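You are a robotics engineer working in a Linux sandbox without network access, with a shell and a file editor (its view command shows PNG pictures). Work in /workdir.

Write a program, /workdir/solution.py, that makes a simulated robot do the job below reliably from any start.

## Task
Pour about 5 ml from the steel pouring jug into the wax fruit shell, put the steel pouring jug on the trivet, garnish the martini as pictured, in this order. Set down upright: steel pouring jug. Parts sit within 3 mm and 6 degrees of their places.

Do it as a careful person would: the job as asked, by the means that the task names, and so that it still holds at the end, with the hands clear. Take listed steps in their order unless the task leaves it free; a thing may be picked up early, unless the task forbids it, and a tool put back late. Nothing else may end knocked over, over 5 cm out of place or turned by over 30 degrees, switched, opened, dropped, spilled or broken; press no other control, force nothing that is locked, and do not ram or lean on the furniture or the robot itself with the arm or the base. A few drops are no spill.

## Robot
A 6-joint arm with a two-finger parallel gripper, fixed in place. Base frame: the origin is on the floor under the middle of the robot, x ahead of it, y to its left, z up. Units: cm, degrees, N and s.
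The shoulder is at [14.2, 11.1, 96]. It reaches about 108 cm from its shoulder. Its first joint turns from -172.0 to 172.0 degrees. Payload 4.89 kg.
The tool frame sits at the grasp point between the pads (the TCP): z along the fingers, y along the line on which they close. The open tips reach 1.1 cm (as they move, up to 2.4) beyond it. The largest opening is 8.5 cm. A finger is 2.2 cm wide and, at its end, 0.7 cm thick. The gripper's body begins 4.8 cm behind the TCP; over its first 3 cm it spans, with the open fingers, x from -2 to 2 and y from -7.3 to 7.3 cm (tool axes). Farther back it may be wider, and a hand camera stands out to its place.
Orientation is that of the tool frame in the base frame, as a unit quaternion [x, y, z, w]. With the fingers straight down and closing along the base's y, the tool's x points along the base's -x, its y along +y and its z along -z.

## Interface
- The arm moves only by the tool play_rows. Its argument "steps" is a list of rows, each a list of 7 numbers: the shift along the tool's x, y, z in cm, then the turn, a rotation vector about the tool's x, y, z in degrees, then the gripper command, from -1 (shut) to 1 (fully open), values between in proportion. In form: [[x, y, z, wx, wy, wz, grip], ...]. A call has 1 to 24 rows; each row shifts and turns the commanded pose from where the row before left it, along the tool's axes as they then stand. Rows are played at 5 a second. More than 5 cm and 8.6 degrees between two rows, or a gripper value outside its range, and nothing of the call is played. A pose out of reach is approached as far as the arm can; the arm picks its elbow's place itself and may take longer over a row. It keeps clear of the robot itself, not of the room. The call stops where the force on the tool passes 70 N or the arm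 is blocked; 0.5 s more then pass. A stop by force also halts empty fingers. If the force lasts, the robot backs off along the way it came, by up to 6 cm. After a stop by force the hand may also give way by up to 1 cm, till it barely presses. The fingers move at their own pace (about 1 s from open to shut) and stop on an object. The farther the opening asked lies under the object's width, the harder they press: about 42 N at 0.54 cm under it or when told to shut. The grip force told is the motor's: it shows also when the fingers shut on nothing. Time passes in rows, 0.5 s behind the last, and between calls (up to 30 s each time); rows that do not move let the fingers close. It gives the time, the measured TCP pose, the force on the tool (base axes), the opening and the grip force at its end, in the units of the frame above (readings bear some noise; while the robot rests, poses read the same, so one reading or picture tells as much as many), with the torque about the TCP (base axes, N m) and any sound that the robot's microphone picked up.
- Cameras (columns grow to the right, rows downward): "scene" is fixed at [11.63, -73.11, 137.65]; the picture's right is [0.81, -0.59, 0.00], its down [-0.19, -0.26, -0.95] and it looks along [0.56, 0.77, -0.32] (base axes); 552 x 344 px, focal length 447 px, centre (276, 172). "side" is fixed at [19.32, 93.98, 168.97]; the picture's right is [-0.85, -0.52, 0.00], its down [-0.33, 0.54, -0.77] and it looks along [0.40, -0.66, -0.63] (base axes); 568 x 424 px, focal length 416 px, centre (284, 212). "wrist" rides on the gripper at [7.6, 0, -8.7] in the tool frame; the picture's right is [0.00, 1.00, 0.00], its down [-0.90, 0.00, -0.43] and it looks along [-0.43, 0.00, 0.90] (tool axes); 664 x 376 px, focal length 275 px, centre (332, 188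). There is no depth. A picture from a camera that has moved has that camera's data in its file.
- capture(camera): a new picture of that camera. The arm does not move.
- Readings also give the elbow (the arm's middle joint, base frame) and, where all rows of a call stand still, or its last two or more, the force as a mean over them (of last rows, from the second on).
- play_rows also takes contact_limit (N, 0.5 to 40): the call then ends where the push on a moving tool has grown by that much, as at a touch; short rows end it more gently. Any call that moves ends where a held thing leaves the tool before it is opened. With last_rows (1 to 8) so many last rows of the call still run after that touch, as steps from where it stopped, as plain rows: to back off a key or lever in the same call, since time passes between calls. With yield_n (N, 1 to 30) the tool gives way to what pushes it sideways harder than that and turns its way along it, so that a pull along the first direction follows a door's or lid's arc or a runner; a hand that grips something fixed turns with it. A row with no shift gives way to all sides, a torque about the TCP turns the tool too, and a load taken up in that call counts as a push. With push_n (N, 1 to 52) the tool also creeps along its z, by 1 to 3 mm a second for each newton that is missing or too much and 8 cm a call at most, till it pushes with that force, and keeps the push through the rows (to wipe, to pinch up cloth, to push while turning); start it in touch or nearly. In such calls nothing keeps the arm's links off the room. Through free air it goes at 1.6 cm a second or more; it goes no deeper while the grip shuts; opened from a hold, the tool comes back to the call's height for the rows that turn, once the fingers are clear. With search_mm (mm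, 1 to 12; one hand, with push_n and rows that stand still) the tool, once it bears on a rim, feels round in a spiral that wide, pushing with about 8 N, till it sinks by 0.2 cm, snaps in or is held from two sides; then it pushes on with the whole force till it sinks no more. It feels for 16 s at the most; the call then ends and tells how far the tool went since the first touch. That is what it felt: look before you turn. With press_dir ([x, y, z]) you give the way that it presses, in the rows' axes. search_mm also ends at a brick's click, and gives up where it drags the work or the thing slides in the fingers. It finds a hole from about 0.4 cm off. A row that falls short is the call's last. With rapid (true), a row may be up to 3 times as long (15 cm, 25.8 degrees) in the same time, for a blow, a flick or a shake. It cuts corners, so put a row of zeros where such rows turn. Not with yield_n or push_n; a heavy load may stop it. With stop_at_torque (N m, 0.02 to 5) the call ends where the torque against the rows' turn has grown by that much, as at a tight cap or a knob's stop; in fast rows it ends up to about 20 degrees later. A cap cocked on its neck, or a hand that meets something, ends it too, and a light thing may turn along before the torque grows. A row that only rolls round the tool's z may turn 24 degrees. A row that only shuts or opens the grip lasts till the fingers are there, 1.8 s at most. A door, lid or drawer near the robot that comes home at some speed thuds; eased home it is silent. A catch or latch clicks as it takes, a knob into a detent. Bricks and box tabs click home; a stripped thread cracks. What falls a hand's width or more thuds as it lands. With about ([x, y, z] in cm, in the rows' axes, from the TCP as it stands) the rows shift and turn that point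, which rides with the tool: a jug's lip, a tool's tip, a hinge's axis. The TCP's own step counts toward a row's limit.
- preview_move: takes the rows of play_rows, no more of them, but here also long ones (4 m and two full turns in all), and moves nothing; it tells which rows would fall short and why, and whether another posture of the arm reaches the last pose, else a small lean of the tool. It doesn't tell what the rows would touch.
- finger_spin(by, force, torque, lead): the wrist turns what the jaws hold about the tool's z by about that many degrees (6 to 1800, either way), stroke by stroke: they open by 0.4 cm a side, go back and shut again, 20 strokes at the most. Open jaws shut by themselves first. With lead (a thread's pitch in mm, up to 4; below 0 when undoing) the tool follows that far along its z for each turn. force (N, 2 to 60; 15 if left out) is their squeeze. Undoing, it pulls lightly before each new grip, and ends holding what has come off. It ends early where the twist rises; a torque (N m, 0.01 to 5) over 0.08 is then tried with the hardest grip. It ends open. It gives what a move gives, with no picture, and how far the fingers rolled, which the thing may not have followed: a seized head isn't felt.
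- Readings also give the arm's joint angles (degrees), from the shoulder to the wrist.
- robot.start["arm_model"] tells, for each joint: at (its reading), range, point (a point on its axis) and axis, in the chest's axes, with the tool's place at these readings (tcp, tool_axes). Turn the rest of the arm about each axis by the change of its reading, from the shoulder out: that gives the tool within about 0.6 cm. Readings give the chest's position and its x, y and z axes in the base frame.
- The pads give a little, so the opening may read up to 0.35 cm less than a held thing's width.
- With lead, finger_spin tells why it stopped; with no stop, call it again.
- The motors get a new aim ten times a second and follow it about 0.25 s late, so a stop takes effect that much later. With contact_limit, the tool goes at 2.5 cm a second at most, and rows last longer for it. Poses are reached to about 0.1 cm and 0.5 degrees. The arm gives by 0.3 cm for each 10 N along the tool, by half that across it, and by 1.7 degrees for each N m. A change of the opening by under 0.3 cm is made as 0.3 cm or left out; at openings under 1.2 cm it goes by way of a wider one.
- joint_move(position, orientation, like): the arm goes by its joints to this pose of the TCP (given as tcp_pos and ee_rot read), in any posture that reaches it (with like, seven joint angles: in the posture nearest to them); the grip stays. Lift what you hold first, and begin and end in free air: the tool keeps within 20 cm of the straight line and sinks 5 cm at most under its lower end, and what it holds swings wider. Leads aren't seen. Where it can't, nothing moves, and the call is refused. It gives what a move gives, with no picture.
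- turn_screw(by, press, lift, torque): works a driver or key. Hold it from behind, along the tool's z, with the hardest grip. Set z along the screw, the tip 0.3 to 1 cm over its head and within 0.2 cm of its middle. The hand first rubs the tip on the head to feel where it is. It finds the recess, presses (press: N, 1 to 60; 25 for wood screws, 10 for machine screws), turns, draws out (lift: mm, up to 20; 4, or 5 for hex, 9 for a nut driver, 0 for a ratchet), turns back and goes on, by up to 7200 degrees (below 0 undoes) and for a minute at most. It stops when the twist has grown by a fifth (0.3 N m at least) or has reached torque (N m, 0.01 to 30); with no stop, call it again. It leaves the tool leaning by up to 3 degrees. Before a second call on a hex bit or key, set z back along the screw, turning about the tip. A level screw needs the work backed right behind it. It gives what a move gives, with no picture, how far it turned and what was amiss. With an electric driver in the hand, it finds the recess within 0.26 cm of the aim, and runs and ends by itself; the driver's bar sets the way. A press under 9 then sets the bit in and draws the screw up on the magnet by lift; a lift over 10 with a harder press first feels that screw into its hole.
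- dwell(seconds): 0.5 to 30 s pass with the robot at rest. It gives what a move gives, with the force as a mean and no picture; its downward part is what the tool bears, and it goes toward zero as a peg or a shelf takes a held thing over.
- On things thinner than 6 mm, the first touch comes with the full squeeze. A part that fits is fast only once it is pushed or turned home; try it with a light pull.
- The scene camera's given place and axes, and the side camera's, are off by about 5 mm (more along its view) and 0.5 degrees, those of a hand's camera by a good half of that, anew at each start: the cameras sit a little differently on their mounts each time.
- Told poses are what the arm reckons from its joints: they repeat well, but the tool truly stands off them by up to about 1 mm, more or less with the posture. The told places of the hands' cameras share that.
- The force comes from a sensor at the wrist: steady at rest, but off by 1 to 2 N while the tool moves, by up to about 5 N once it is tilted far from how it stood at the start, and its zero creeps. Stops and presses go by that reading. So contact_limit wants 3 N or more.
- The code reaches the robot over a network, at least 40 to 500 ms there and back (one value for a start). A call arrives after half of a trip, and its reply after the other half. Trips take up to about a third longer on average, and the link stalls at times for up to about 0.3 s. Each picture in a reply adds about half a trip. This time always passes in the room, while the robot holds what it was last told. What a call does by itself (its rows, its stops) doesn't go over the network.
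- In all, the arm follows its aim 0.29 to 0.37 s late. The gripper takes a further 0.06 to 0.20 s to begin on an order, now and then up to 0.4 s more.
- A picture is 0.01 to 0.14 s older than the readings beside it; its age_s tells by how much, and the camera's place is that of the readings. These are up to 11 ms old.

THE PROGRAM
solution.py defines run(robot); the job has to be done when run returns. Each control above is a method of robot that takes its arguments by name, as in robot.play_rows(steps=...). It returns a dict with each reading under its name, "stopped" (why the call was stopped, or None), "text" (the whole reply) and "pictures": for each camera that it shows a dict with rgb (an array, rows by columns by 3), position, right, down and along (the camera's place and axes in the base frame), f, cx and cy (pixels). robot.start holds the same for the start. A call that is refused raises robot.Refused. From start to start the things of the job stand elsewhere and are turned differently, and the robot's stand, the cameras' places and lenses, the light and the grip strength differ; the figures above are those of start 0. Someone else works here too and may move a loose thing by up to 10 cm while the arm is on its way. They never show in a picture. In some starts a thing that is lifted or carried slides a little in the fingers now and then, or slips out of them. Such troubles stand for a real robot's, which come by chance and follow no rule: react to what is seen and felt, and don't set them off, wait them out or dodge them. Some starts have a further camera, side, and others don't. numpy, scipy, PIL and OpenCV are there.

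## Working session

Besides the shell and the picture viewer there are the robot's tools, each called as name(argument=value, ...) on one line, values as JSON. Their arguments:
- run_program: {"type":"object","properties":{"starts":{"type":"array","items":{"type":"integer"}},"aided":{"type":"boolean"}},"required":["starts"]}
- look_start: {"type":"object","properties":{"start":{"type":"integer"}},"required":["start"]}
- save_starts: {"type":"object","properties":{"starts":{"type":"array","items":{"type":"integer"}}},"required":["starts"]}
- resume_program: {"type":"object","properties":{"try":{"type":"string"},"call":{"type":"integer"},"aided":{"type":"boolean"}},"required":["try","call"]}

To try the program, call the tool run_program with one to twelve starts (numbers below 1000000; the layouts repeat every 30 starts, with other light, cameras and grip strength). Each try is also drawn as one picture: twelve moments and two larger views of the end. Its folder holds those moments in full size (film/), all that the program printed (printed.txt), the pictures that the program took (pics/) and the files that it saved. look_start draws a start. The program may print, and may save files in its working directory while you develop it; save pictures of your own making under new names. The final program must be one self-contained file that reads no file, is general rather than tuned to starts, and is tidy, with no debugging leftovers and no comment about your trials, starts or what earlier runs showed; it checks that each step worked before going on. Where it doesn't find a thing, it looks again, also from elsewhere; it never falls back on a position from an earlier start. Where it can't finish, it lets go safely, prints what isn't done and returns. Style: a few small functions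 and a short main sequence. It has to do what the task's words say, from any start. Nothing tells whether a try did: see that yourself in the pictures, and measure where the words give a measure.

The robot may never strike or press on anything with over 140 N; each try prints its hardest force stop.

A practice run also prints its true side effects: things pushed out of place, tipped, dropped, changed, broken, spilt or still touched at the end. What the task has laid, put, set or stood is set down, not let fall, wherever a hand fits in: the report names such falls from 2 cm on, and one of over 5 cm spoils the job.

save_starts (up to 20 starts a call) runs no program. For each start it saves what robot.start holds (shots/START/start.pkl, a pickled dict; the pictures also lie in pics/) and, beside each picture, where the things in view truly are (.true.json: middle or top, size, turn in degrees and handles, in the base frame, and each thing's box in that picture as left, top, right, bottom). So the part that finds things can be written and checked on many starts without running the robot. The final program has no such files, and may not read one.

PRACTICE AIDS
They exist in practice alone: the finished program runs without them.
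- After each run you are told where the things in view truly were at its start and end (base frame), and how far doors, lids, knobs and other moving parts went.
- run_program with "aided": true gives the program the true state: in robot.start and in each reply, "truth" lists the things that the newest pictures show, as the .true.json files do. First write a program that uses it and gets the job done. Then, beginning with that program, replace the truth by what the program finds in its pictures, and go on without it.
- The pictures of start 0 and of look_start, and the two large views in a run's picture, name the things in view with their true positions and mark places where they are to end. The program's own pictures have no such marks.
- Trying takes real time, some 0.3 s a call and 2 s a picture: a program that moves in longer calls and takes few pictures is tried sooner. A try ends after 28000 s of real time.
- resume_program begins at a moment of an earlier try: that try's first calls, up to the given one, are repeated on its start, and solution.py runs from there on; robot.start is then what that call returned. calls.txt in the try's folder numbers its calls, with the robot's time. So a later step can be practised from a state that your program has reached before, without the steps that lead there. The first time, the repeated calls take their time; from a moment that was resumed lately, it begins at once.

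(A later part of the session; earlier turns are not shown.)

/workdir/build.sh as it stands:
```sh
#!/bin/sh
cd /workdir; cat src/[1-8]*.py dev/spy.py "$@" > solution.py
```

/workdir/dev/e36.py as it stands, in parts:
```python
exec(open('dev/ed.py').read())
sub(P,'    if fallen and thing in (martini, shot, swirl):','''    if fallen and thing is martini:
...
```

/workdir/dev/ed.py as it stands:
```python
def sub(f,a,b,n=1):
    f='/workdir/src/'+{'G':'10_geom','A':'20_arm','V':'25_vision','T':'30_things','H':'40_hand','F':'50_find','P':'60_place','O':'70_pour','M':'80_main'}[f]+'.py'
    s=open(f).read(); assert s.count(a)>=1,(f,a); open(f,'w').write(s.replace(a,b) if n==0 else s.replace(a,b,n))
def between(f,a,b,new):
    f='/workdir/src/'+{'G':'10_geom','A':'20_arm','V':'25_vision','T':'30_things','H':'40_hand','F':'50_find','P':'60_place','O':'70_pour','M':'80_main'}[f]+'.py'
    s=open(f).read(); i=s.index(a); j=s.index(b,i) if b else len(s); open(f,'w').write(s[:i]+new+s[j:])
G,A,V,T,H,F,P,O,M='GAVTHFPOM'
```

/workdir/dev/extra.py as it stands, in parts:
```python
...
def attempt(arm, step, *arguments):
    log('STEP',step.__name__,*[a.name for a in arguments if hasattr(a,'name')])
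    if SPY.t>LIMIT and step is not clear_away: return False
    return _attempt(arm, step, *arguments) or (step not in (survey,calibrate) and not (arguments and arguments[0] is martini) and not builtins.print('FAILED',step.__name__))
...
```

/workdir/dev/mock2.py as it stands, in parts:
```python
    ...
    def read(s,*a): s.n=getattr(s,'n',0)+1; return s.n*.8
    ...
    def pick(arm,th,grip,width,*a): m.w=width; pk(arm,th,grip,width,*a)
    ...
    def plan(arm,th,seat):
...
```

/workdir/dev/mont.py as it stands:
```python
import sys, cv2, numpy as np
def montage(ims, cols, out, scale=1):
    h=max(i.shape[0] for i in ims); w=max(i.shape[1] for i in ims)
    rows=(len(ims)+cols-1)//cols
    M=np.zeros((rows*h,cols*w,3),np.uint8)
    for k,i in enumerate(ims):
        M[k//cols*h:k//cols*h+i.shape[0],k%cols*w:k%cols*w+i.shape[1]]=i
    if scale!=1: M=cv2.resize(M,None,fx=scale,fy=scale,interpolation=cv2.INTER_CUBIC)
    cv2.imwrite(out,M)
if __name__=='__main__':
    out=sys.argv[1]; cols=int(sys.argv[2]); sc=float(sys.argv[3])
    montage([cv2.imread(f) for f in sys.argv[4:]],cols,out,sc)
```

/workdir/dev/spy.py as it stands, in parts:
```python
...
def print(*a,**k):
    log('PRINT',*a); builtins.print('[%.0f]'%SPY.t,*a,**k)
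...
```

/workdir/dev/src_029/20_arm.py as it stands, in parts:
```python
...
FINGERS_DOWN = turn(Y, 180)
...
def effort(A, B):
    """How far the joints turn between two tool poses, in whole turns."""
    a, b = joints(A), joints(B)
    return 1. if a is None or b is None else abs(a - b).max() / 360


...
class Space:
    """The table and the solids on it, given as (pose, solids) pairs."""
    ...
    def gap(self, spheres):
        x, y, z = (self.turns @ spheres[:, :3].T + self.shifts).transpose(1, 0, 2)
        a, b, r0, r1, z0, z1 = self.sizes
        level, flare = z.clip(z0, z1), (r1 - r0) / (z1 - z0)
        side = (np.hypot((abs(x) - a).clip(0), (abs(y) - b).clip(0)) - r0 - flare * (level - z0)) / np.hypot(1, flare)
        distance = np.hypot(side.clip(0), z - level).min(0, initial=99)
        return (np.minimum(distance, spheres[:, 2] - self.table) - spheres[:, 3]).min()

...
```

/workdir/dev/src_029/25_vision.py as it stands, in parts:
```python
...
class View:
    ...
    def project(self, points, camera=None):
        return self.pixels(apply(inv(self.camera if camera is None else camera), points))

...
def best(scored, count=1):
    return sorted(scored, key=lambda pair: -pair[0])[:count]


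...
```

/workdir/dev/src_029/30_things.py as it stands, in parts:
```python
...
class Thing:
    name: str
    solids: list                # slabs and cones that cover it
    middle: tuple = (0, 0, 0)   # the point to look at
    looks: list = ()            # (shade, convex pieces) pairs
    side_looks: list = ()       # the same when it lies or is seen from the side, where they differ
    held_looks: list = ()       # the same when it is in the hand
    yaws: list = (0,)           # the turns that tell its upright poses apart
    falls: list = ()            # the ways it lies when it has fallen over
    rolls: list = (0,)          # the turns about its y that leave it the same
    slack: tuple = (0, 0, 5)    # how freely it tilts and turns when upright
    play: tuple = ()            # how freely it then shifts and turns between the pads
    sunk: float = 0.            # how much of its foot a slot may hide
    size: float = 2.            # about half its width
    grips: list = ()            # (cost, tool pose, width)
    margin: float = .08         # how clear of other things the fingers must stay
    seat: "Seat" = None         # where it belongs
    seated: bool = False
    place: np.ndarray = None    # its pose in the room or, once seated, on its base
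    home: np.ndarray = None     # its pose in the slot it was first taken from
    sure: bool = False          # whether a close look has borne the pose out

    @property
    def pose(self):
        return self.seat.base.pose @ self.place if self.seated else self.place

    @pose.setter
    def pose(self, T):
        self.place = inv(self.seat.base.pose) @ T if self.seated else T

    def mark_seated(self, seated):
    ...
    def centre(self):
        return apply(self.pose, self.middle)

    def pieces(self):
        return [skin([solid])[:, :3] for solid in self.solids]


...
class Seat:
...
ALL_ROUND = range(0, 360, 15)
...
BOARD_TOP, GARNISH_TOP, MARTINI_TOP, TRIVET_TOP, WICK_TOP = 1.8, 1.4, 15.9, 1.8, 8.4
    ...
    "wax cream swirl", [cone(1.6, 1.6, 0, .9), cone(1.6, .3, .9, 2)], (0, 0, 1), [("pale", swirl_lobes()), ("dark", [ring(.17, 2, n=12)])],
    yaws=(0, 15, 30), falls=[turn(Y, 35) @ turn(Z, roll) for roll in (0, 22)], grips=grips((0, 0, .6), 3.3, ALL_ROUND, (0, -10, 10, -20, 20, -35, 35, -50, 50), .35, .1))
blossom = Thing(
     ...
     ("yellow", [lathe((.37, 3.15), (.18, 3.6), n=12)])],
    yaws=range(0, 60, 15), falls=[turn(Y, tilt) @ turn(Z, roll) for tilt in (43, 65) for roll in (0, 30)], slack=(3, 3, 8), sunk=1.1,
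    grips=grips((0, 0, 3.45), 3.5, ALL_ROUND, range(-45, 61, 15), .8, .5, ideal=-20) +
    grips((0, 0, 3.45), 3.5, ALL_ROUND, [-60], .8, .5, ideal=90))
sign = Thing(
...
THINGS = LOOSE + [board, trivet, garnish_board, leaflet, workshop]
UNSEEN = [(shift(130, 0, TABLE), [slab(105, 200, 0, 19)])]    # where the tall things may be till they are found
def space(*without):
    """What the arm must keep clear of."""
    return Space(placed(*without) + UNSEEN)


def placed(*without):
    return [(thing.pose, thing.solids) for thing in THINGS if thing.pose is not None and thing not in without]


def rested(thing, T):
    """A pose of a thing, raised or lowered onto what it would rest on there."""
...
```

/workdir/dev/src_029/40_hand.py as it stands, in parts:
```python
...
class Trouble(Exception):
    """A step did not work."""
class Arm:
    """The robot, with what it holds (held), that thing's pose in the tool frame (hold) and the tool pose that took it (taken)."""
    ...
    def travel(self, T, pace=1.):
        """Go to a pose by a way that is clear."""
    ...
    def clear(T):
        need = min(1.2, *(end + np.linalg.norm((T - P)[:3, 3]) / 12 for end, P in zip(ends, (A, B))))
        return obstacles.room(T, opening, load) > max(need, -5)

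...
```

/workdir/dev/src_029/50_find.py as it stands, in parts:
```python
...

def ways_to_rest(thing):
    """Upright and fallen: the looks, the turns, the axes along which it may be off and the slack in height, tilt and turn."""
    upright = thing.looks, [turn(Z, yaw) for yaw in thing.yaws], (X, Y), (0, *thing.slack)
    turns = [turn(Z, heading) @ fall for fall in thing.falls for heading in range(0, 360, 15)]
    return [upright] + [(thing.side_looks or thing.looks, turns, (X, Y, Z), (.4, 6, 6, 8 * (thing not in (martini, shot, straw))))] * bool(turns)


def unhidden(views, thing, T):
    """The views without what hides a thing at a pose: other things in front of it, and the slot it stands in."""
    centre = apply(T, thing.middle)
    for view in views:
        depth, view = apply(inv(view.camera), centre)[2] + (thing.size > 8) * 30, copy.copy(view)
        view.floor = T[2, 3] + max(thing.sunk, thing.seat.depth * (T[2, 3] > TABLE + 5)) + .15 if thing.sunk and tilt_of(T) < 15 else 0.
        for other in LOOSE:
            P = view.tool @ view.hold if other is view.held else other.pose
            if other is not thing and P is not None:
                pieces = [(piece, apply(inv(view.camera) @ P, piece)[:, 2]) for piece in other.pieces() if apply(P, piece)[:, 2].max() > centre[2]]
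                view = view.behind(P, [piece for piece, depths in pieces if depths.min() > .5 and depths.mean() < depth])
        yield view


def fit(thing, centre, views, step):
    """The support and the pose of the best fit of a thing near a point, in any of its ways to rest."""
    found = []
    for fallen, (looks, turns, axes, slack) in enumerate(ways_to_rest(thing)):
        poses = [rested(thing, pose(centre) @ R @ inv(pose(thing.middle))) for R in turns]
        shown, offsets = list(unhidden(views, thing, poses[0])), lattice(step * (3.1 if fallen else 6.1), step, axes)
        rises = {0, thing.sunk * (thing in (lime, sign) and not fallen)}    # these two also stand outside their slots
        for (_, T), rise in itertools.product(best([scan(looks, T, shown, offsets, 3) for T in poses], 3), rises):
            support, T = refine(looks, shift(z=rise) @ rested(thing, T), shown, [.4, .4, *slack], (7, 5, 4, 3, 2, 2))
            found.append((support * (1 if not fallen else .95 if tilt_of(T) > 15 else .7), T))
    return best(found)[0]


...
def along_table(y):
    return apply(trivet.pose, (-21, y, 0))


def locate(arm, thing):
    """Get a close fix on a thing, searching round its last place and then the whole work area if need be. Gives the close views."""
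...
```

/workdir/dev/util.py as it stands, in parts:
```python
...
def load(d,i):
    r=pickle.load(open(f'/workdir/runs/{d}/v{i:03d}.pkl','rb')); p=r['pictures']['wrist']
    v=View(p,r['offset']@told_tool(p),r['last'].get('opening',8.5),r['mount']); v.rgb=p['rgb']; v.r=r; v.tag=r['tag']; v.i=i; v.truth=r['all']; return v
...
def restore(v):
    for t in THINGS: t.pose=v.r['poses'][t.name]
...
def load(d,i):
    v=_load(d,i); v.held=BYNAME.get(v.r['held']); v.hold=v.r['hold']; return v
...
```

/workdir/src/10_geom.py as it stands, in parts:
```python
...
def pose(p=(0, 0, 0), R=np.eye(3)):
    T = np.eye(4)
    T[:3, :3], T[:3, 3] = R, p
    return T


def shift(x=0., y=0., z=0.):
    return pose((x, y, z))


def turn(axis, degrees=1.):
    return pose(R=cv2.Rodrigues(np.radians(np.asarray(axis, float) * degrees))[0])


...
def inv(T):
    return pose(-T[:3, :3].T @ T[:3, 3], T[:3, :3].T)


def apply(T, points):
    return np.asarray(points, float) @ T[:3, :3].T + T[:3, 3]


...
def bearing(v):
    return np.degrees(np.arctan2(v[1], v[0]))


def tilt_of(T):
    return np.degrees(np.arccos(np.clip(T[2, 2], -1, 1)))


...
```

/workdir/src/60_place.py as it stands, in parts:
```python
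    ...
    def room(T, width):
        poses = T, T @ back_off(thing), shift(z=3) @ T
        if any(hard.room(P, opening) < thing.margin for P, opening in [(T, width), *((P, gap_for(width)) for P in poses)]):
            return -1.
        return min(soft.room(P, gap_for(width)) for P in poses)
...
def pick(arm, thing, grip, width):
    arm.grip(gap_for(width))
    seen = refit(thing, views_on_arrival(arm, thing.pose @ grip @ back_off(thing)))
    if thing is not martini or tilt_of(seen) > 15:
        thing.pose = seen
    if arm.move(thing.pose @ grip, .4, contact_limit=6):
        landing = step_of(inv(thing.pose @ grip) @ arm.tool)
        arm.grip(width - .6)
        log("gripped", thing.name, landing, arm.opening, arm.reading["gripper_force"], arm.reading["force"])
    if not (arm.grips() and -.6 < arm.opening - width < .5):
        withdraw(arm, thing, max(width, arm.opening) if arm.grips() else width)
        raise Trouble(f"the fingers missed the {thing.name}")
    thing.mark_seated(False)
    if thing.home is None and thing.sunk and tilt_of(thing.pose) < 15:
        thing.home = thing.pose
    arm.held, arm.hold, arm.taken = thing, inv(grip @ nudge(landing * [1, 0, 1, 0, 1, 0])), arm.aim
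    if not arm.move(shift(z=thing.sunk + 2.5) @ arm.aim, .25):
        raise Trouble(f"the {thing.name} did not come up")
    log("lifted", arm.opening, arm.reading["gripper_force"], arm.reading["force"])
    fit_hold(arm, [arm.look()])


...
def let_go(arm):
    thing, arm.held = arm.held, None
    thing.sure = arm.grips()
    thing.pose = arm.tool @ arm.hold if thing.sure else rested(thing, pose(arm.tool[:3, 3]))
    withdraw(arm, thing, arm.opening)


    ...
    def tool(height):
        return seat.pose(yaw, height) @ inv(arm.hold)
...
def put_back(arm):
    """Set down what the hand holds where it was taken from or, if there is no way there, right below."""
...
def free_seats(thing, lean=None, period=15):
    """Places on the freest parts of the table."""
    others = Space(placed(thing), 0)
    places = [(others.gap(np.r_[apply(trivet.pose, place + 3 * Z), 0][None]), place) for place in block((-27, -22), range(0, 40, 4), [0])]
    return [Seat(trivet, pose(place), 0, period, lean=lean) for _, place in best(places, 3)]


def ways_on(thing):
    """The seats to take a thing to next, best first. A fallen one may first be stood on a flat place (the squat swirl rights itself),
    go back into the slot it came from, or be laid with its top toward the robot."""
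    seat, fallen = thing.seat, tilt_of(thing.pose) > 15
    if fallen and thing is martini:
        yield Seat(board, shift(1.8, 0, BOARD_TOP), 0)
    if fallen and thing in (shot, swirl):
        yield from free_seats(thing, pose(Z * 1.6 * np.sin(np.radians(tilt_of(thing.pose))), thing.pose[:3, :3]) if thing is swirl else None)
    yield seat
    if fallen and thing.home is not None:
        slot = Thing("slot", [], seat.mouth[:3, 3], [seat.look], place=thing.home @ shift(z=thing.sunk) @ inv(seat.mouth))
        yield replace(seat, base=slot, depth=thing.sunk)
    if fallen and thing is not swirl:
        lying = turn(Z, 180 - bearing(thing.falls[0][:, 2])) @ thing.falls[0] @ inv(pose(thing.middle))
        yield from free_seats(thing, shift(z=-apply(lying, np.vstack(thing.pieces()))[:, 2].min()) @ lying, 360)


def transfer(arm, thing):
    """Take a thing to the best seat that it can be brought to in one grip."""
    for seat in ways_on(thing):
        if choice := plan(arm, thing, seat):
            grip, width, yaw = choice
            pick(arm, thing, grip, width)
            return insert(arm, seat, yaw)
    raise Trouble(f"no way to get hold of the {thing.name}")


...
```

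View /tmp/hd.png

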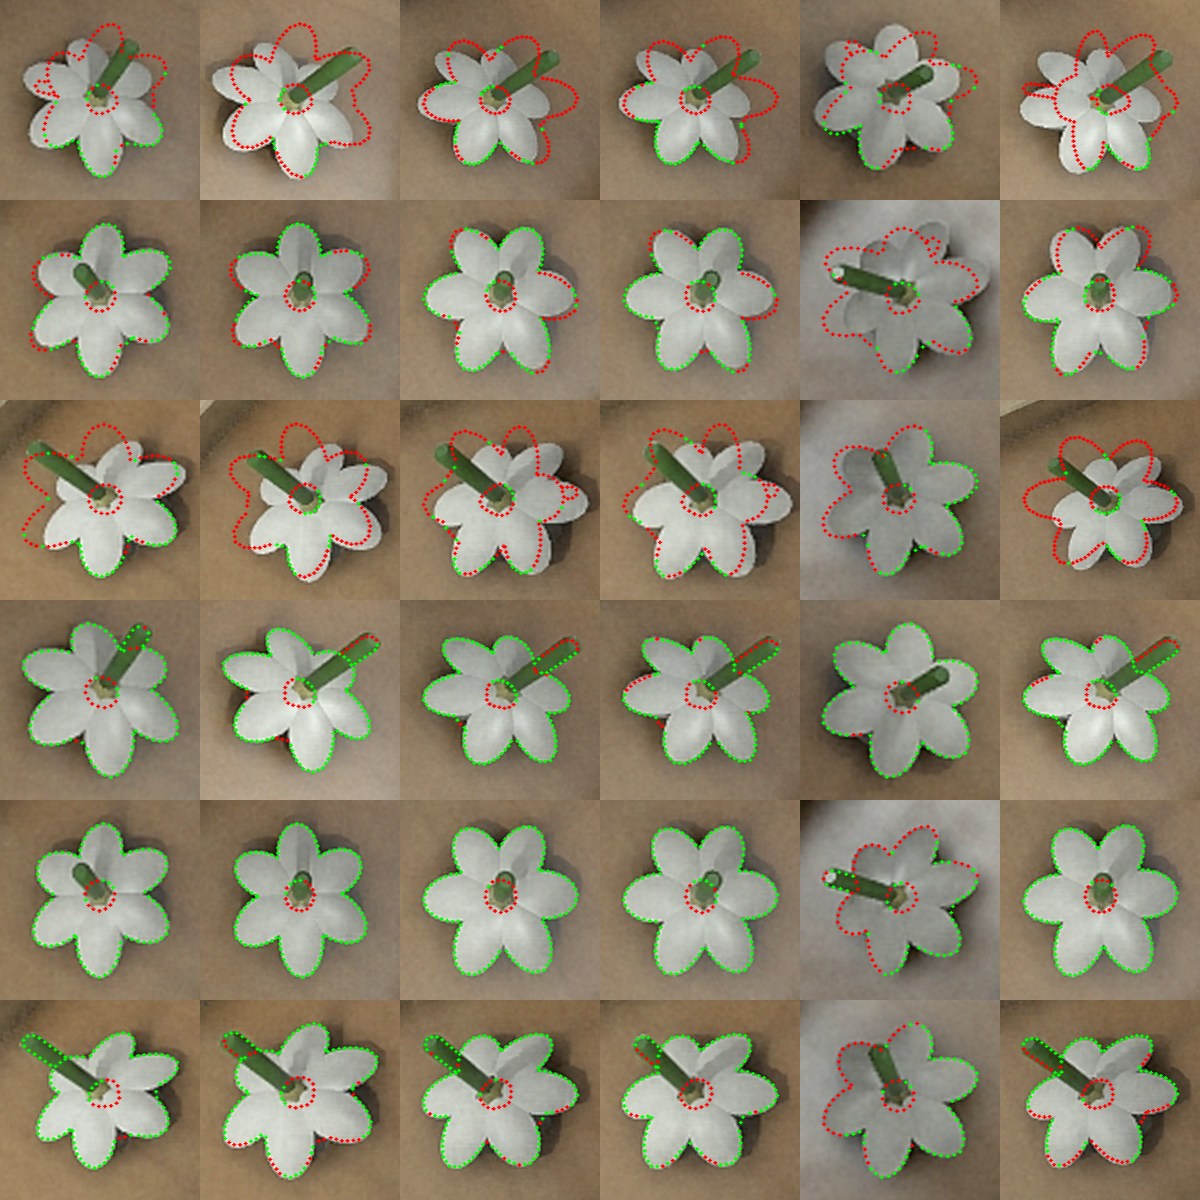

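```bash
cd /workdir && cp -r src dev/src_030 && python - <<'E'
exec(open('dev/ed.py').read())
sub(T,'''    rolls: list = (0,) ''','''    flips: list = ()            # the ways it rests head down
    rolls: list = (0,) ''')
sub(T,'''    yaws=(0, 15, 30), falls=[turn(Y, 35) @ turn(Z, roll) for roll in (0, 22)], grips=grips((0, 0, .6), 3.3, ALL_ROUND, (0, -10, 10, -20, 20, -35, 35, -50, 50), .35, .1))''',
'''    yaws=(0, 15, 30), falls=[turn(Y, 35) @ turn(Z, roll) for roll in (0, 22)], flips=[turn(Y, 140) @ turn(Z, roll) for roll in (0, 22)],
    grips=grips((0, 0, .6), 3.3, ALL_ROUND, (0, -10, 10, -20, 20, -35, 35, -50, 50, -85, 85, -100, 100), .35, .1))''')
sub(T,'''for roll in (0, 30)], slack=(3, 3, 8), sunk=1.1,
''','''for roll in (0, 30)], flips=[turn(Y, 180)],
    slack=(3, 3, 8), sunk=1.1,
''')
sub(T,'''[-60], .8, .5, ideal=90))''','''[-60], .8, .5, ideal=90) + grips((0, 0, 1), .32, ALL_ROUND, (-125, 125, -140, 140), .8))''')
between(F,'def ways_to_rest','def unhidden','''def ways_to_rest(thing):
    """Upright, fallen and head down: the looks, the turns, the axes along which it may be off and the slack in height, tilt and turn."""
    upright = thing.looks, [turn(Z, yaw) for yaw in thing.yaws], (X, Y), (0, *thing.slack)
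    looks, slack = thing.side_looks or thing.looks, (.4, 6, 6, 8 * (thing not in (martini, shot, straw)))
    return [upright] + [(looks, [turn(Z, heading) @ fall for fall in falls for heading in ALL_ROUND], (X, Y, Z), slack)
                        for falls in (thing.falls, thing.flips) if falls]


''')
between(P,'def ways_on','def transfer','''def laid(thing, R):
    """A turned thing's pose with its middle over the origin and its lowest point on the ground."""
    T = R @ inv(pose(thing.middle))
    return shift(z=-apply(T, np.vstack(thing.pieces()))[:, 2].min()) @ T


def ways_over(thing):
    """Seats that turn a thing which rests head down so far that the blossom lies on its side and the swirl rights itself."""
    upper_side = bearing((Z - .2 * X) @ thing.pose[:3, :3])
    for roll in sorted(range(-150, 181, 30), key=abs):
        yield from free_seats(thing, laid(thing, turn(Y, 85 if thing is blossom else 40) @ turn(Z, 180 - upper_side + roll)))


def ways_on(thing):
    """The seats to take a thing to next, best first. A fallen one may first be stood on a flat place (the squat swirl rights itself),
    go back into the slot it came from, or be laid with its top toward the robot."""
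    seat, fallen = thing.seat, tilt_of(thing.pose) > 15
    if fallen and thing is martini:
        yield Seat(board, shift(1.8, 0, BOARD_TOP), 0)
    if fallen and thing in (shot, swirl):
        yield from free_seats(thing, pose(Z * 1.6 * np.sin(np.radians(tilt_of(thing.pose))), thing.pose[:3, :3]) if thing is swirl else None)
    yield seat
    if fallen and thing.home is not None:
        slot = Thing("slot", [], seat.mouth[:3, 3], [seat.look], place=thing.home @ shift(z=thing.sunk) @ inv(seat.mouth))
        yield replace(seat, base=slot, depth=thing.sunk)
    if fallen and thing is not swirl:
        yield from free_seats(thing, laid(thing, turn(Z, 180 - bearing(thing.falls[0][:, 2])) @ thing.falls[0]), 360)


''')
sub(P,'''    for seat in ways_on(thing):''','''    for seat in ways_over(thing) if thing.flips and tilt_of(thing.pose) > 100 else ways_on(thing):''')
E
cat > dev/t30.py <<'E'
exec(open('/workdir/dev/util.py').read())
import multiprocessing as mp
def one(d):
    out=[]; fs=sorted(glob.glob(f'/workdir/runs/{d}/v*.pkl')); tags=[]
    for f in fs:
        r=pickle.load(open(f,'rb')); tags.append(r['tag'])
    i=0
    while i<len(fs)-2:
        if all(t.endswith('inspect') for t in tags[i:i+3]):
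            V=[load(d,int(f[-7:-4])) for f in fs[i:i+3]]; i+=3; restore(V[0])
            def miss(t): return np.linalg.norm(V[1].project(t.centre())-[331.5,187.5-105]) if t.pose is not None else 1e9
            th=min([t for t in THINGS if t is not workshop],key=miss)
            if th not in (swirl,blossom) or miss(th)>25: continue
            fl=th.flips; c=th.centre(); th.flips=(); s0,T0=fit(th,c,V,.34); fa=th.falls; lk=th.yaws
            W=ways_to_rest
            th.flips=fl; globals()['ways_to_rest']=lambda t:[W(t)[0],W(t)[2]]; th.yaws=lk[:1]
            s1,T1=fit(th,c,V,.34); globals()['ways_to_rest']=W; th.yaws=lk
            out.append('%s %s %.2f/%d%s'%(V[0].i,th.name[-5:],s0,tilt_of(T0),' flip %.2f/%d'%(s1,tilt_of(T1)) if tilt_of(T1)>15 else '')+(' <<<<' if tilt_of(T1)>15 and s1>s0-.05 else ''))
        else: i+=1
    return d+': '+' | '.join(out)
with mp.Pool(2) as p:
    for r in p.imap(one,sorted(os.path.basename(d) for d in glob.glob('/workdir/runs/02[89]_*'))): print(r,flush=True)
E
time OMP_NUM_THREADS=1 python dev/t30.py
```

```text
028_start44: 32 ossom 0.46/63 flip 0.17/174 | 295 swirl 0.73/0 | 304 swirl 0.70/0
028_start64: 
028_start66: 
028_start71: 75 swirl 0.80/37 flip 0.62/140 | 115 swirl 0.51/0 | 124 swirl 0.71/0 | 127 ossom 0.62/1 flip 0.37/176 | 137 ossom 0.61/2
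028_start72: 
028_start76: 
028_start77: 
028_start79: 
028_start81: 113 swirl 0.87/0 | 123 swirl 0.87/0 | 126 ossom 0.78/0 flip 0.47/176 | 136 ossom 0.59/2
028_start83: 
028_start84: 101 swirl 0.81/30 flip 0.63/149 | 135 swirl 0.67/0 | 144 swirl 0.90/0 | 147 ossom 0.58/63 flip 0.19/173 | 156 ossom 0.40/0
028_start86: 
029_start44: 23 ossom 0.62/63 flip 0.14/178 | 221 swirl 0.73/0 | 230 swirl 0.73/0 | 233 ossom 0.42/63 flip 0.08/174 | 243 ossom 0.53/4 | 254 ossom 0.58/0
029_start64: 128 swirl 0.82/0 | 137 swirl 0.88/0 | 140 ossom 0.70/42 flip 0.31/177 | 153 ossom 0.53/3
029_start66: 75 swirl 0.83/30 flip 0.68/148 | 111 swirl 0.49/0 | 121 swirl 0.71/0 | 124 ossom 0.54/2 flip 0.29/173 | 134 ossom 0.53/0
029_start72: 78 swirl 0.82/34 flip 0.74/145 | 120 swirl 0.01/0 | 126 swirl 0.75/0 | 136 swirl 0.89/0 | 139 ossom 0.54/41 flip 0.17/169 | 158 ossom 0.47/4 | 177 ossom 0.54/3
029_start76: 102 swirl 0.81/0 flip 0.74/177 | 112 swirl 0.78/0 | 115 ossom 0.52/40 flip 0.19/176 | 125 ossom 0.59/1
029_start77: 78 swirl 0.80/39 flip 0.69/140 | 121 swirl 0.50/0 | 130 swirl 0.86/0 | 133 ossom 0.57/1 flip 0.34/172 | 143 ossom 0.64/1
029_start79: 108 swirl 0.65/0 flip 0.70/178 <<<< | 118 swirl 0.73/0 | 121 ossom 0.56/0 flip 0.48/176 | 131 ossom 0.35/4 | 141 ossom 0.36/0
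029_start80: 110 swirl 0.71/0 flip 0.79/176 <<<< | 119 swirl 0.72/0 | 122 ossom 0.61/0 | 132 ossom 0.47/3
029_start82: 104 swirl 0.85/0 | 114 swirl 0.87/0 | 117 ossom 0.50/62 flip 0.12/173 | 128 ossom 0.49/2
029_start83: 23 ossom 0.64/64 flip 0.26/169 | 108 swirl 0.85/41 flip 0.56/138 | 143 swirl 0.56/0 | 153 swirl 0.84/0 | 156 ossom 0.68/64 flip 0.30/173 | 166 ossom 0.55/1
029_start86: 23 ossom 0.67/64 flip 0.21/172 | 93 swirl 0.85/32 flip 0.62/147 | 129 swirl 0.67/0 | 139 swirl 0.84/0 | 142 ossom 0.72/64 flip 0.20/174 | 157 ossom 0.69/0
029_start87: 20 ossom 0.66/63 flip 0.16/173
real	1m2.887s
user	1m56.883s
sys	0m2.054s
```

```bash
cd /workdir && python - <<'E'
exec(open('dev/ed.py').read())
sub(T,'''    sure: bool = False          # whether a close look has borne the pose out
''','''    sure: bool = False          # whether a close look has borne the pose out
    tumbled: bool = False       # whether it may be head down: it has left the fingers, or they have missed it
''')
sub(F,'''for falls in (thing.falls, thing.flips) if falls]''','''for falls in (thing.falls, thing.flips * thing.tumbled) if falls]''')
sub(F,'''            found.append((support * (1 if not fallen else .95 if tilt_of(T) > 15 else .7), T))
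''','''            afloat = abs(tilt_of(T) - tilt_of(poses[0])) > 20 or abs((rested(thing, T) - T)[2, 3]) > .5
            found.append((support * (1, .95 if tilt_of(T) > 15 else .7, .6 if afloat else .95)[fallen], T))
''')
sub(P,'''        raise Trouble(f"the fingers missed the {thing.name}")''','''        thing.tumbled = True
        raise Trouble(f"the fingers missed the {thing.name}")''')
sub(P,'''    thing.sure = arm.grips()
''','''    thing.sure = arm.grips()
    thing.tumbled |= not thing.sure
''')
E
cat > dev/drop2.py <<'E'


def drop(arm, thing):
    locate(arm, thing)
    if tilt_of(thing.pose) > 15 and thing is swirl:
        transfer(arm, thing); locate(arm, thing)
    dice = np.random.default_rng(int(abs(arm.tool[0, 3]) * 1000))
    allg = thing.grips
    thing.grips = [g for g in allg if (g[1][2, 2] > -.8)] if tilt_of(thing.pose) < 15 else allg
    choice = plan(arm, thing, thing.seat); thing.grips = allg
    grip, width, yaw = choice or plan(arm, thing, thing.seat); pick(arm, thing, grip, width)
    found = []
    for _ in range(4000):
        p = along_table(dice.uniform(4, 44)) + [dice.uniform(-5, 2), 0, dice.uniform(3.5, 4.5)]
        T = pose(p) @ turn(Z, dice.uniform(0, 360)) @ FINGERS_DOWN @ turn(Z, dice.choice((0, 180))) @ turn(Y, dice.uniform(-75, 85))
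        T = pose(p - (T @ arm.hold @ pose(thing.middle))[:3, 3]) @ T
        if Space(placed(thing), 0).gap(np.r_[p[:2], 91, 0][None]) > 4.5 and space(thing).room(T, 5, arm.load()) > .8:
            found.append((tilt_of(T @ arm.hold) - 30 * effort(arm.aim, T), T))
    T = best(found)[0][1]
    arm.travel(T); log('DROP', thing.name, T[:3, 3], tilt_of(T @ arm.hold)); arm.grip(5); put_back(arm)


def run(robot):
    arm = Arm(robot)
    for step in [(survey,), (calibrate,), (drop, blossom), (assemble, blossom), (assemble, shot), (drop, swirl), (stand_up, swirl), (assemble, swirl)]:
        if not attempt(arm, *step): print('FAILED', step[0].__name__)
    attempt(arm, clear_away)
E
./build.sh dev/drop2.py && python -c "import solution" && PLAN=1 OMP_NUM_THREADS=1 timeout 300 python dev/mock2.py 1 27 && cat > /tmp/pl.py <<'E'
exec(open('/workdir/dev/util.py').read())
log=lambda *a:print('     ',*a)
class A: aim=shift(55,30,105)@FINGERS_DOWN
for d,i in ('029_start76',115),('029_start80',122),('029_start64',140):
    restore(load(d,i)); UNSEEN.clear(); rng=np.random.default_rng(1)
    for th in blossom,swirl:
        keep=th.pose
        for y in (12,40,50):
            th.pose=pose(along_table(y)+[rng.uniform(-3,3),0,1.4*(y>46)])@turn(Z,rng.uniform(0,360))@laid(th,th.flips[0]); t=time.time(); log=lambda *a:None
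            for n,seat in enumerate(ways_over(th)):
                c=plan(A,th,seat)
                if c: break
            print(d,th.name,y,'gap %.1f'%Space(placed(th,garnish_board),0).gap(np.r_[th.centre(),0][None]),n,c and ((th.pose@c[0])[:3,2].round(2),(th.pose@c[0])[2,1].round(2),(seat.pose(c[2])@c[0])[:3,2].round(2),(seat.pose(c[2])@c[0])[2,1].round(2)),'%.0fs'%(time.time()-t),flush=True)
        th.pose=keep
E
OMP_NUM_THREADS=1 timeout 250 python /tmp/pl.py
```

```text
start 1 t 500 pics 166 cpu 15 mart:2.0 shot:0.1 swir:0.2 blos:0.5 sign:1.5 stra:0.3 slic:0.3 shel:0.5 !Done.
start 27 t 561 pics 175 cpu 12 mart:8.8 mart:0.5 shot:0.3 swir:0.2 blos:2.5 sign:1.2 stra:0.3 slic:0.5 shel:0.8 !Done.
029_start76 wax jasmine blossom 12 gap 15.1 0 (array([ 0.8 ,  0.17, -0.57]), np.float64(-0.0), array([ 0.17,  0.64, -0.75]), np.float64(0.21)) 1s
029_start76 wax jasmine blossom 40 gap 3.7 0 (array([ 0.82, -0.05, -0.57]), np.float64(-0.0), array([-0.12, -0.63, -0.76]), np.float64(-0.06)) 1s
029_start76 wax jasmine blossom 50 gap 0.6 0 (array([ 0.8 , -0.18, -0.57]), np.float64(0.0), array([-0.17, -0.64, -0.75]), np.float64(-0.22)) 0s
029_start76 wax cream swirl 12 gap 13.5 0 (array([ 0.54, -0.35, -0.77]), np.float64(0.0), array([ 0.68,  0.55, -0.49]), np.float64(-0.09)) 0s
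029_start76 wax cream swirl 40 gap 1.6 35 None 5s
029_start76 wax cream swirl 50 gap 0.6 0 (array([ 0.62,  0.15, -0.77]), np.float64(0.0), array([ 0.65,  0.57, -0.5 ]), np.float64(0.04)) 0s
029_start80 wax jasmine blossom 12 gap 15.1 0 (array([ 0.8 ,  0.17, -0.57]), np.float64(-0.0), array([-0.47, -0.47, -0.75]), np.float64(0.21)) 1s
029_start80 wax jasmine blossom 40 gap 5.4 0 (array([ 0.8 ,  0.16, -0.57]), np.float64(-0.0), array([ 0.57,  0.34, -0.75]), np.float64(0.2)) 1s
029_start80 wax jasmine blossom 50 gap 0.6 6 (array([ 0.69,  0.44, -0.57]), np.float64(0.0), array([-0.2 , -0.61, -0.77]), np.float64(0.04)) 3s
029_start80 wax cream swirl 12 gap 13.5 0 (array([ 0.54, -0.35, -0.77]), np.float64(0.0), array([ 0.68,  0.55, -0.49]), np.float64(-0.09)) 0s
029_start80 wax cream swirl 40 gap 4.5 35 None 7s
029_start80 wax cream swirl 50 gap 0.6 35 None 3s
029_start64 wax jasmine blossom 12 gap 15.1 0 (array([ 0.8 ,  0.17, -0.57]), np.float64(0.0), array([-0.47,  0.47, -0.75]), np.float64(-0.21)) 1s
029_start64 wax jasmine blossom 40 gap 3.2 12 (array([ 0.26,  0.78, -0.57]), np.float64(0.0), array([-0.64, -0.18, -0.75]), np.float64(-0.2)) 9s
029_start64 wax jasmine blossom 50 gap 0.6 18 (array([-0.03,  0.82, -0.57]), np.float64(0.0), array([-0.03, -0.64, -0.77]), np.float64(0.04)) 7s
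029_start64 wax cream swirl 12 gap 13.5 0 (array([ 0.54, -0.35, -0.77]), np.float64(0.0), array([ 0.86,  0.14, -0.49]), np.float64(-0.09)) 0s
029_start64 wax cream swirl 40 gap 4.1 0 (array([-0.83,  0.12, -0.55]), np.float64(0.17), array([ 0.73,  0.14, -0.67]), np.float64(0.21)) 0s
029_start64 wax cream swirl 50 gap 0.6 35 None 4s
```

run_program(starts=[1,2,3,6,9,27], aided=true)

```text
start 1: the program ran to its end; ended at 556 s after 323 calls; force stops 0; side effects: none; picture: runs/031_start1/film.png
truly, at the start (base frame, cm): steel pouring jug middle [54.0, -4.1, 97.8], turned 115.0 degrees; wax fruit shell middle [55.5, 13.3, 91.1], turned -104.0 degrees; trivet top [76.5, -19.5, 91.8], turned -90.0 degrees; serving board middle [54.1, 35.6, 90.9], turned 171.0 degrees; martini candle middle [62.7, 70.0, 99.9], turned -4.0 degrees; shot glass candle middle [51.5, 50.9, 95.6], turned -137.0 degrees; wax cream swirl middle [52.9, 59.4, 92.4], turned -110.0 degrees; name sign middle [46.6, 56.3, 92.4], turned -96.0 degrees; wax jasmine blossom middle [47.5, 65.2, 92.3], turned -96.0 degrees; wax lime slice middle [49.7, 71.6, 92.4], turned -96.0 degrees; striped wax straw middle [63.4, 52.6, 94.2], turned -96.0 degrees; waxy teaspoon middle [77.1, 12.5, 90.7], turned -1.0 degrees; trivet middle [76.5, -19.5, 90.9], turned -90.0 degrees
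truly, at the end (base frame, cm): steel pouring jug middle [54.0, -4.1, 97.8], turned 115.0 degrees; wax fruit shell middle [55.5, 13.3, 91.1], turned -104.0 degrees; trivet top [76.5, -19.5, 91.8], turned -90.0 degrees; serving board middle [54.1, 35.6, 90.9], turned 171.0 degrees; martini candle middle [62.7, 70.0, 99.9], turned -4.0 degrees; shot glass candle middle [47.7, 33.6, 95.3], turned -176.0 degrees; wax cream swirl middle [47.8, 33.6, 97.8], turned 0.0 degrees; name sign middle [46.6, 56.3, 92.4], turned -96.0 degrees; wax jasmine blossom middle [53.9, 39.6, 92.6], turned -129.0 degrees; wax lime slice middle [49.7, 71.6, 92.4], turned -96.0 degrees; striped wax straw middle [63.4, 52.6, 94.2], turned -96.0 degrees
truly, parts that move: hot plate dial turns from 0 (shut) to 240 (open) degrees: 0 at the start, 0 to 0 on the way, 0 at the end; kitchen scale tare button slides from 0 (shut) to 2 (open) mm: -0 at the start, -0 to -0 on the way, -0 at the end
[442] no way to get hold of the wax cream swirl

start 2: the program crashed; ended at 406 s after 245 calls; force stops 0; side effects: none; picture: runs/031_start2/film.png
truly, at the start (base frame, cm): steel pouring jug middle [63.6, -21.1, 97.8], turned 32.0 degrees; wax fruit shell middle [62.8, 0.3, 91.1], turned -73.0 degrees; trivet top [86.5, -34.5, 91.8], turned -90.0 degrees; serving board middle [63.4, 18.1, 90.9], turned -97.0 degrees; martini candle middle [72.1, 50.3, 99.9], turned 79.0 degrees; shot glass candle middle [62.8, 50.6, 95.6], turned 86.0 degrees; wax cream swirl middle [73.1, 41.6, 92.4], turned 83.0 degrees; name sign middle [56.7, 41.3, 92.4], turned -93.0 degrees; wax jasmine blossom middle [57.2, 50.3, 92.3], turned -93.0 degrees; wax lime slice middle [59.1,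 56.7, 92.4], turned -93.0 degrees; striped wax straw middle [73.5, 38.3, 94.2], turned -93.0 degrees; garnish board middle [65.6, 47.3, 90.7], turned -93.0 degrees
truly, at the end (base frame, cm): steel pouring jug middle [63.6, -21.1, 97.8], turned 32.0 degrees; wax fruit shell middle [62.8, 0.3, 91.1], turned -73.0 degrees; trivet top [86.5, -34.5, 91.8], turned -90.0 degrees; serving board middle [63.4, 18.1, 90.9], turned -97.0 degrees; martini candle middle [72.1, 50.3, 99.9], turned 79.0 degrees; shot glass candle middle [65.7, 11.8, 95.3], turned 34.0 degrees; wax cream swirl middle [73.1, 41.6, 92.4], turned 83.0 degrees; name sign middle [56.7, 41.3, 92.4], turned -93.0 degrees; wax jasmine blossom middle [59.5, 17.8, 92.6], turned -158.0 degrees; wax lime slice middle [59.1, 56.7, 92.4], turned -93.0 degrees; striped wax straw middle [73.5, 38.3, 94.2], turned -93.0 degrees; garnish board middle [65.6, 47.3, 90.7], turned -93.0 degrees; martini leaflet middle [91.5, 34.6, 103.3], turned -87.0 degrees; kitchen scale middle [88.0, 73.0, 90.9], turned -90.0 degrees
truly, parts that move: kitchen scale tare button slides from 0 (shut) to 2 (open) mm: -0 at the start, -0 to -0 on the way, -0 at the end; hot plate dial turns from 0 (shut) to 240 (open) degrees: 0 at the start, 0 to 0 on the way, 0 at the end
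Traceback (most recent call last):
  File "solution.py", line 1490, in run
    if not attempt(arm, *step): print('FAILED', step[0].__name__)
           ~~~~~~~^^^^^^^^^^^^
  File "solution.py", line 1403, in attempt
    step(arm, *arguments)
    ~~~~^^^^^^^^^^^^^^^^^
  File "solution.py", line 1475, in drop
    grip, width, yaw = choice or plan(arm, thing, thing.seat); pick(arm, thing, grip, width)
    ^^^^^^^^^^^^^^^^
TypeError: cannot unpack non-iterable NoneType object

start 3: the program ran to its end; ended at 514 s after 295 calls; force stops 0; side effects: none; picture: runs/031_start3/film.png
truly, at the start (base frame, cm): steel pouring jug middle [73.8, -4.6, 97.8], turned 103.0 degrees; wax fruit shell middle [65.4, 10.6, 91.1], turned -107.0 degrees; trivet top [86.5, -24.5, 91.8], turned -90.0 degrees; serving board middle [68.0, 29.0, 90.9], turned -105.0 degrees; martini candle middle [69.1, 70.0, 99.9], turned -88.0 degrees; shot glass candle middle [68.8, 48.6, 95.6], turned -70.0 degrees; wax cream swirl middle [73.6, 60.9, 92.4], turned 11.0 degrees; name sign middle [57.7, 52.4, 92.4], turned -90.0 degrees; wax jasmine blossom middle [54.0, 55.9, 91.5], turned -140.0 degrees; wax lime slice middle [59.2, 67.9, 92.4], turned -90.0 degrees; striped wax straw middle [74.6, 50.4, 94.2], turned -90.0 degrees
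truly, at the end (base frame, cm): steel pouring jug middle [73.8, -4.6, 97.8], turned 103.0 degrees; wax fruit shell middle [65.4, 10.6, 91.1], turned -107.0 degrees; trivet top [86.5, -24.5, 91.8], turned -90.0 degrees; serving board middle [68.0, 29.0, 90.9], turned -105.0 degrees; martini candle middle [69.1, 70.0, 99.9], turned -88.0 degrees; shot glass candle middle [69.3, 22.4, 95.3], turned -117.0 degrees; wax cream swirl middle [69.3, 22.4, 97.8], turned 45.0 degrees; name sign middle [57.7, 52.4, 92.4], turned -90.0 degrees; wax jasmine blossom middle [63.9, 29.3, 92.6], turned 134.0 degrees; wax lime slice middle [59.2, 67.9, 92.4], turned -90.0 degrees; striped wax straw middle [74.6, 50.4, 94.2], turned -90.0 degrees
truly, parts that move: kitchen scale tare button slides from 0 (shut) to 2 (open) mm: -0 at the start, -0 to -0 on the way, -0 at the end; garland stem turns from 0 (shut) to 70 (open) degrees: 0 at the start, 0 to 0 on the way, 0 at the end; hot plate dial turns from 0 (shut) to 240 (open) degrees: 0 at the start, 0 to 0 on the way, 0 at the end

start 6: the program ran to its end; ended at 588 s after 277 calls; force stops 0; side effects: none; picture: runs/031_start6/film.png
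truly, at the start (base frame, cm): steel pouring jug middle [65.5, -14.0, 97.8], turned 92.0 degrees; wax fruit shell middle [61.8, -1.5, 91.1], turned -74.0 degrees; trivet top [81.5, -34.5, 91.8], turned -90.0 degrees; serving board middle [59.2, 16.3, 90.9], turned 147.0 degrees; martini candle middle [67.5, 59.8, 99.9], turned -116.0 degrees; shot glass candle middle [57.2, 39.2, 95.6], turned -159.0 degrees; wax cream swirl middle [47.2, 60.1, 91.7], turned 179.0 degrees; name sign middle [52.3, 43.0, 92.4], turned -90.0 degrees; wax jasmine blossom middle [52.3, 52.0, 92.3], turned -90.0 degrees; wax lime slice middle [53.8, 58.5, 92.4], turned -90.0 degrees; striped wax straw middle [69.3, 41.0, 94.2], turned -90.0 degrees
truly, at the end (base frame, cm): steel pouring jug middle [65.5, -14.0, 97.8], turned 92.0 degrees; wax fruit shell middle [61.8, -1.5, 91.1], turned -74.0 degrees; trivet top [81.5, -34.5, 91.8], turned -90.0 degrees; serving board middle [59.2, 16.3, 90.9], turned 147.0 degrees; martini candle middle [67.5, 59.8, 99.9], turned -116.0 degrees; shot glass candle middle [52.5, 17.0, 95.3], turned 168.0 degrees; wax cream swirl middle [59.6, -29.1, 91.0], turned 4.0 degrees; name sign middle [52.3, 43.0, 92.4], turned -90.0 degrees; wax jasmine blossom middle [60.6, 20.1, 92.6], turned -93.0 degrees; wax lime slice middle [53.8, 58.5, 92.4], turned -90.0 degrees; striped wax straw middle [69.3, 41.0, 94.2], turned -90.0 degrees
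truly, parts that move: kitchen scale tare button slides from 0 (shut) to 2 (open) mm: -0 at the start, -0 to -0 on the way, -0 at the end; hot plate dial turns from 0 (shut) to 240 (open) degrees: 0 at the start, 0 to 0 on the way, 0 at the end
[548] no way to get hold of the wax cream swirl
[562] no way to get hold of the wax cream swirl
[575] no way to get hold of the wax cream swirl
[575] FAILED assemble

start 9: the program ran to its end; ended at 505 s after 279 calls; force stops 0; side effects: none; picture: runs/031_start9/film.png
truly, at the start (base frame, cm): steel pouring jug middle [57.5, -19.8, 97.8], turned 31.0 degrees; wax fruit shell middle [52.9, -6.1, 91.1], turned -114.0 degrees; trivet top [76.5, -39.5, 91.8], turned -90.0 degrees; serving board middle [50.8, 15.7, 90.9], turned -80.0 degrees; martini candle middle [62.1, 67.4, 94.2], turned -9.0 degrees; shot glass candle middle [62.9, 41.7, 95.6], turned 105.0 degrees; wax cream swirl middle [51.7, 43.3, 92.4], turned -8.0 degrees; name sign middle [46.7, 39.4, 92.4], turned -93.0 degrees; wax jasmine blossom middle [43.7, 52.1, 91.5], turned -114.0 degrees; wax lime slice middle [49.0, 54.8, 92.4], turned -93.0 degrees; striped wax straw middle [63.6, 36.6, 94.2], turned -93.0 degrees; garnish board middle [55.5, 45.5, 90.7], turned -93.0 degrees
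truly, at the end (base frame, cm): steel pouring jug middle [57.5, -19.8, 97.8], turned 31.0 degrees; wax fruit shell middle [52.9, -6.1, 91.1], turned -114.0 degrees; trivet top [76.5, -39.5, 91.8], turned -90.0 degrees; serving board middle [50.8, 15.7, 90.9], turned -80.0 degrees; martini candle middle [62.1, 67.4, 94.2], turned -9.0 degrees; shot glass candle middle [54.9, 10.4, 95.3], turned 55.0 degrees; wax cream swirl middle [56.9, -34.1, 91.0], turned 27.0 degrees; name sign middle [46.7, 39.4, 92.4], turned -93.0 degrees; wax jasmine blossom middle [47.0, 14.3, 92.6], turned 40.0 degrees; wax lime slice middle [49.0, 54.8, 92.4], turned -93.0 degrees; striped wax straw middle [63.6, 36.6, 94.2], turned -93.0 degrees; garnish board middle [55.5, 45.5, 90.7], turned -93.0 degrees
truly, parts that move: kitchen scale tare button slides from 0 (shut) to 2 (open) mm: -0 at the start, -0 to -0 on the way, -0 at the end; hot plate dial turns from 0 (shut) to 240 (open) degrees: 0 at the start, 0 to 0 on the way, 0 at the end
[473] no way to get hold of the wax cream swirl
[483] no way to get hold of the wax cream swirl
[493] no way to get hold of the wax cream swirl
[493] FAILED assemble

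start 27: the program ran to its end; ended at 650 s after 316 calls; force stops 0; side effects: none; picture: runs/031_start27/film.png
truly, at the start (base frame, cm): steel pouring jug middle [69.5, -8.5, 97.8], turned -161.0 degrees; wax fruit shell middle [64.4, 4.2, 91.1], turned -79.0 degrees; trivet top [81.5, -29.5, 91.8], turned -90.0 degrees; serving board middle [64.7, 21.8, 90.9], turned 98.0 degrees; martini candle middle [67.1, 77.0, 94.2], turned 178.0 degrees; shot glass candle middle [52.3, 57.3, 95.6], turned 88.0 degrees; wax cream swirl middle [66.1, 52.5, 92.4], turned 45.0 degrees; name sign middle [52.5, 47.5, 92.4], turned -90.0 degrees; wax jasmine blossom middle [46.9, 47.2, 91.0], turned 23.0 degrees; wax lime slice middle [54.0, 63.0, 92.4], turned -90.0 degrees; striped wax straw middle [69.5, 45.5, 94.2], turned -90.0 degrees
truly, at the end (base frame, cm): steel pouring jug middle [69.5, -8.5, 97.8], turned -161.0 degrees; wax fruit shell middle [64.4, 4.2, 91.1], turned -79.0 degrees; trivet top [81.5, -29.5, 91.8], turned -90.0 degrees; serving board middle [64.7, 21.8, 90.9], turned 98.0 degrees; martini candle middle [67.1, 77.0, 94.2], turned 178.0 degrees; shot glass candle middle [60.9, 27.3, 95.3], turned 36.0 degrees; wax cream swirl middle [60.8, 27.4, 97.8], turned -135.0 degrees; name sign middle [52.5, 47.5, 92.4], turned -90.0 degrees; wax jasmine blossom middle [68.5, 23.1, 92.6], turned -83.0 degrees; wax lime slice middle [54.0, 63.0, 92.4], turned -90.0 degrees; striped wax straw middle [69.5, 45.5, 94.2], turned -90.0 degrees
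truly, parts that move: kitchen scale tare button slides from 0 (shut) to 2 (open) mm: -0 at the start, -0 to -0 on the way, -0 at the end; hot plate dial turns from 0 (shut) to 240 (open) degrees: 0 at the start, 0 to 0 on the way, 0 at the end
```

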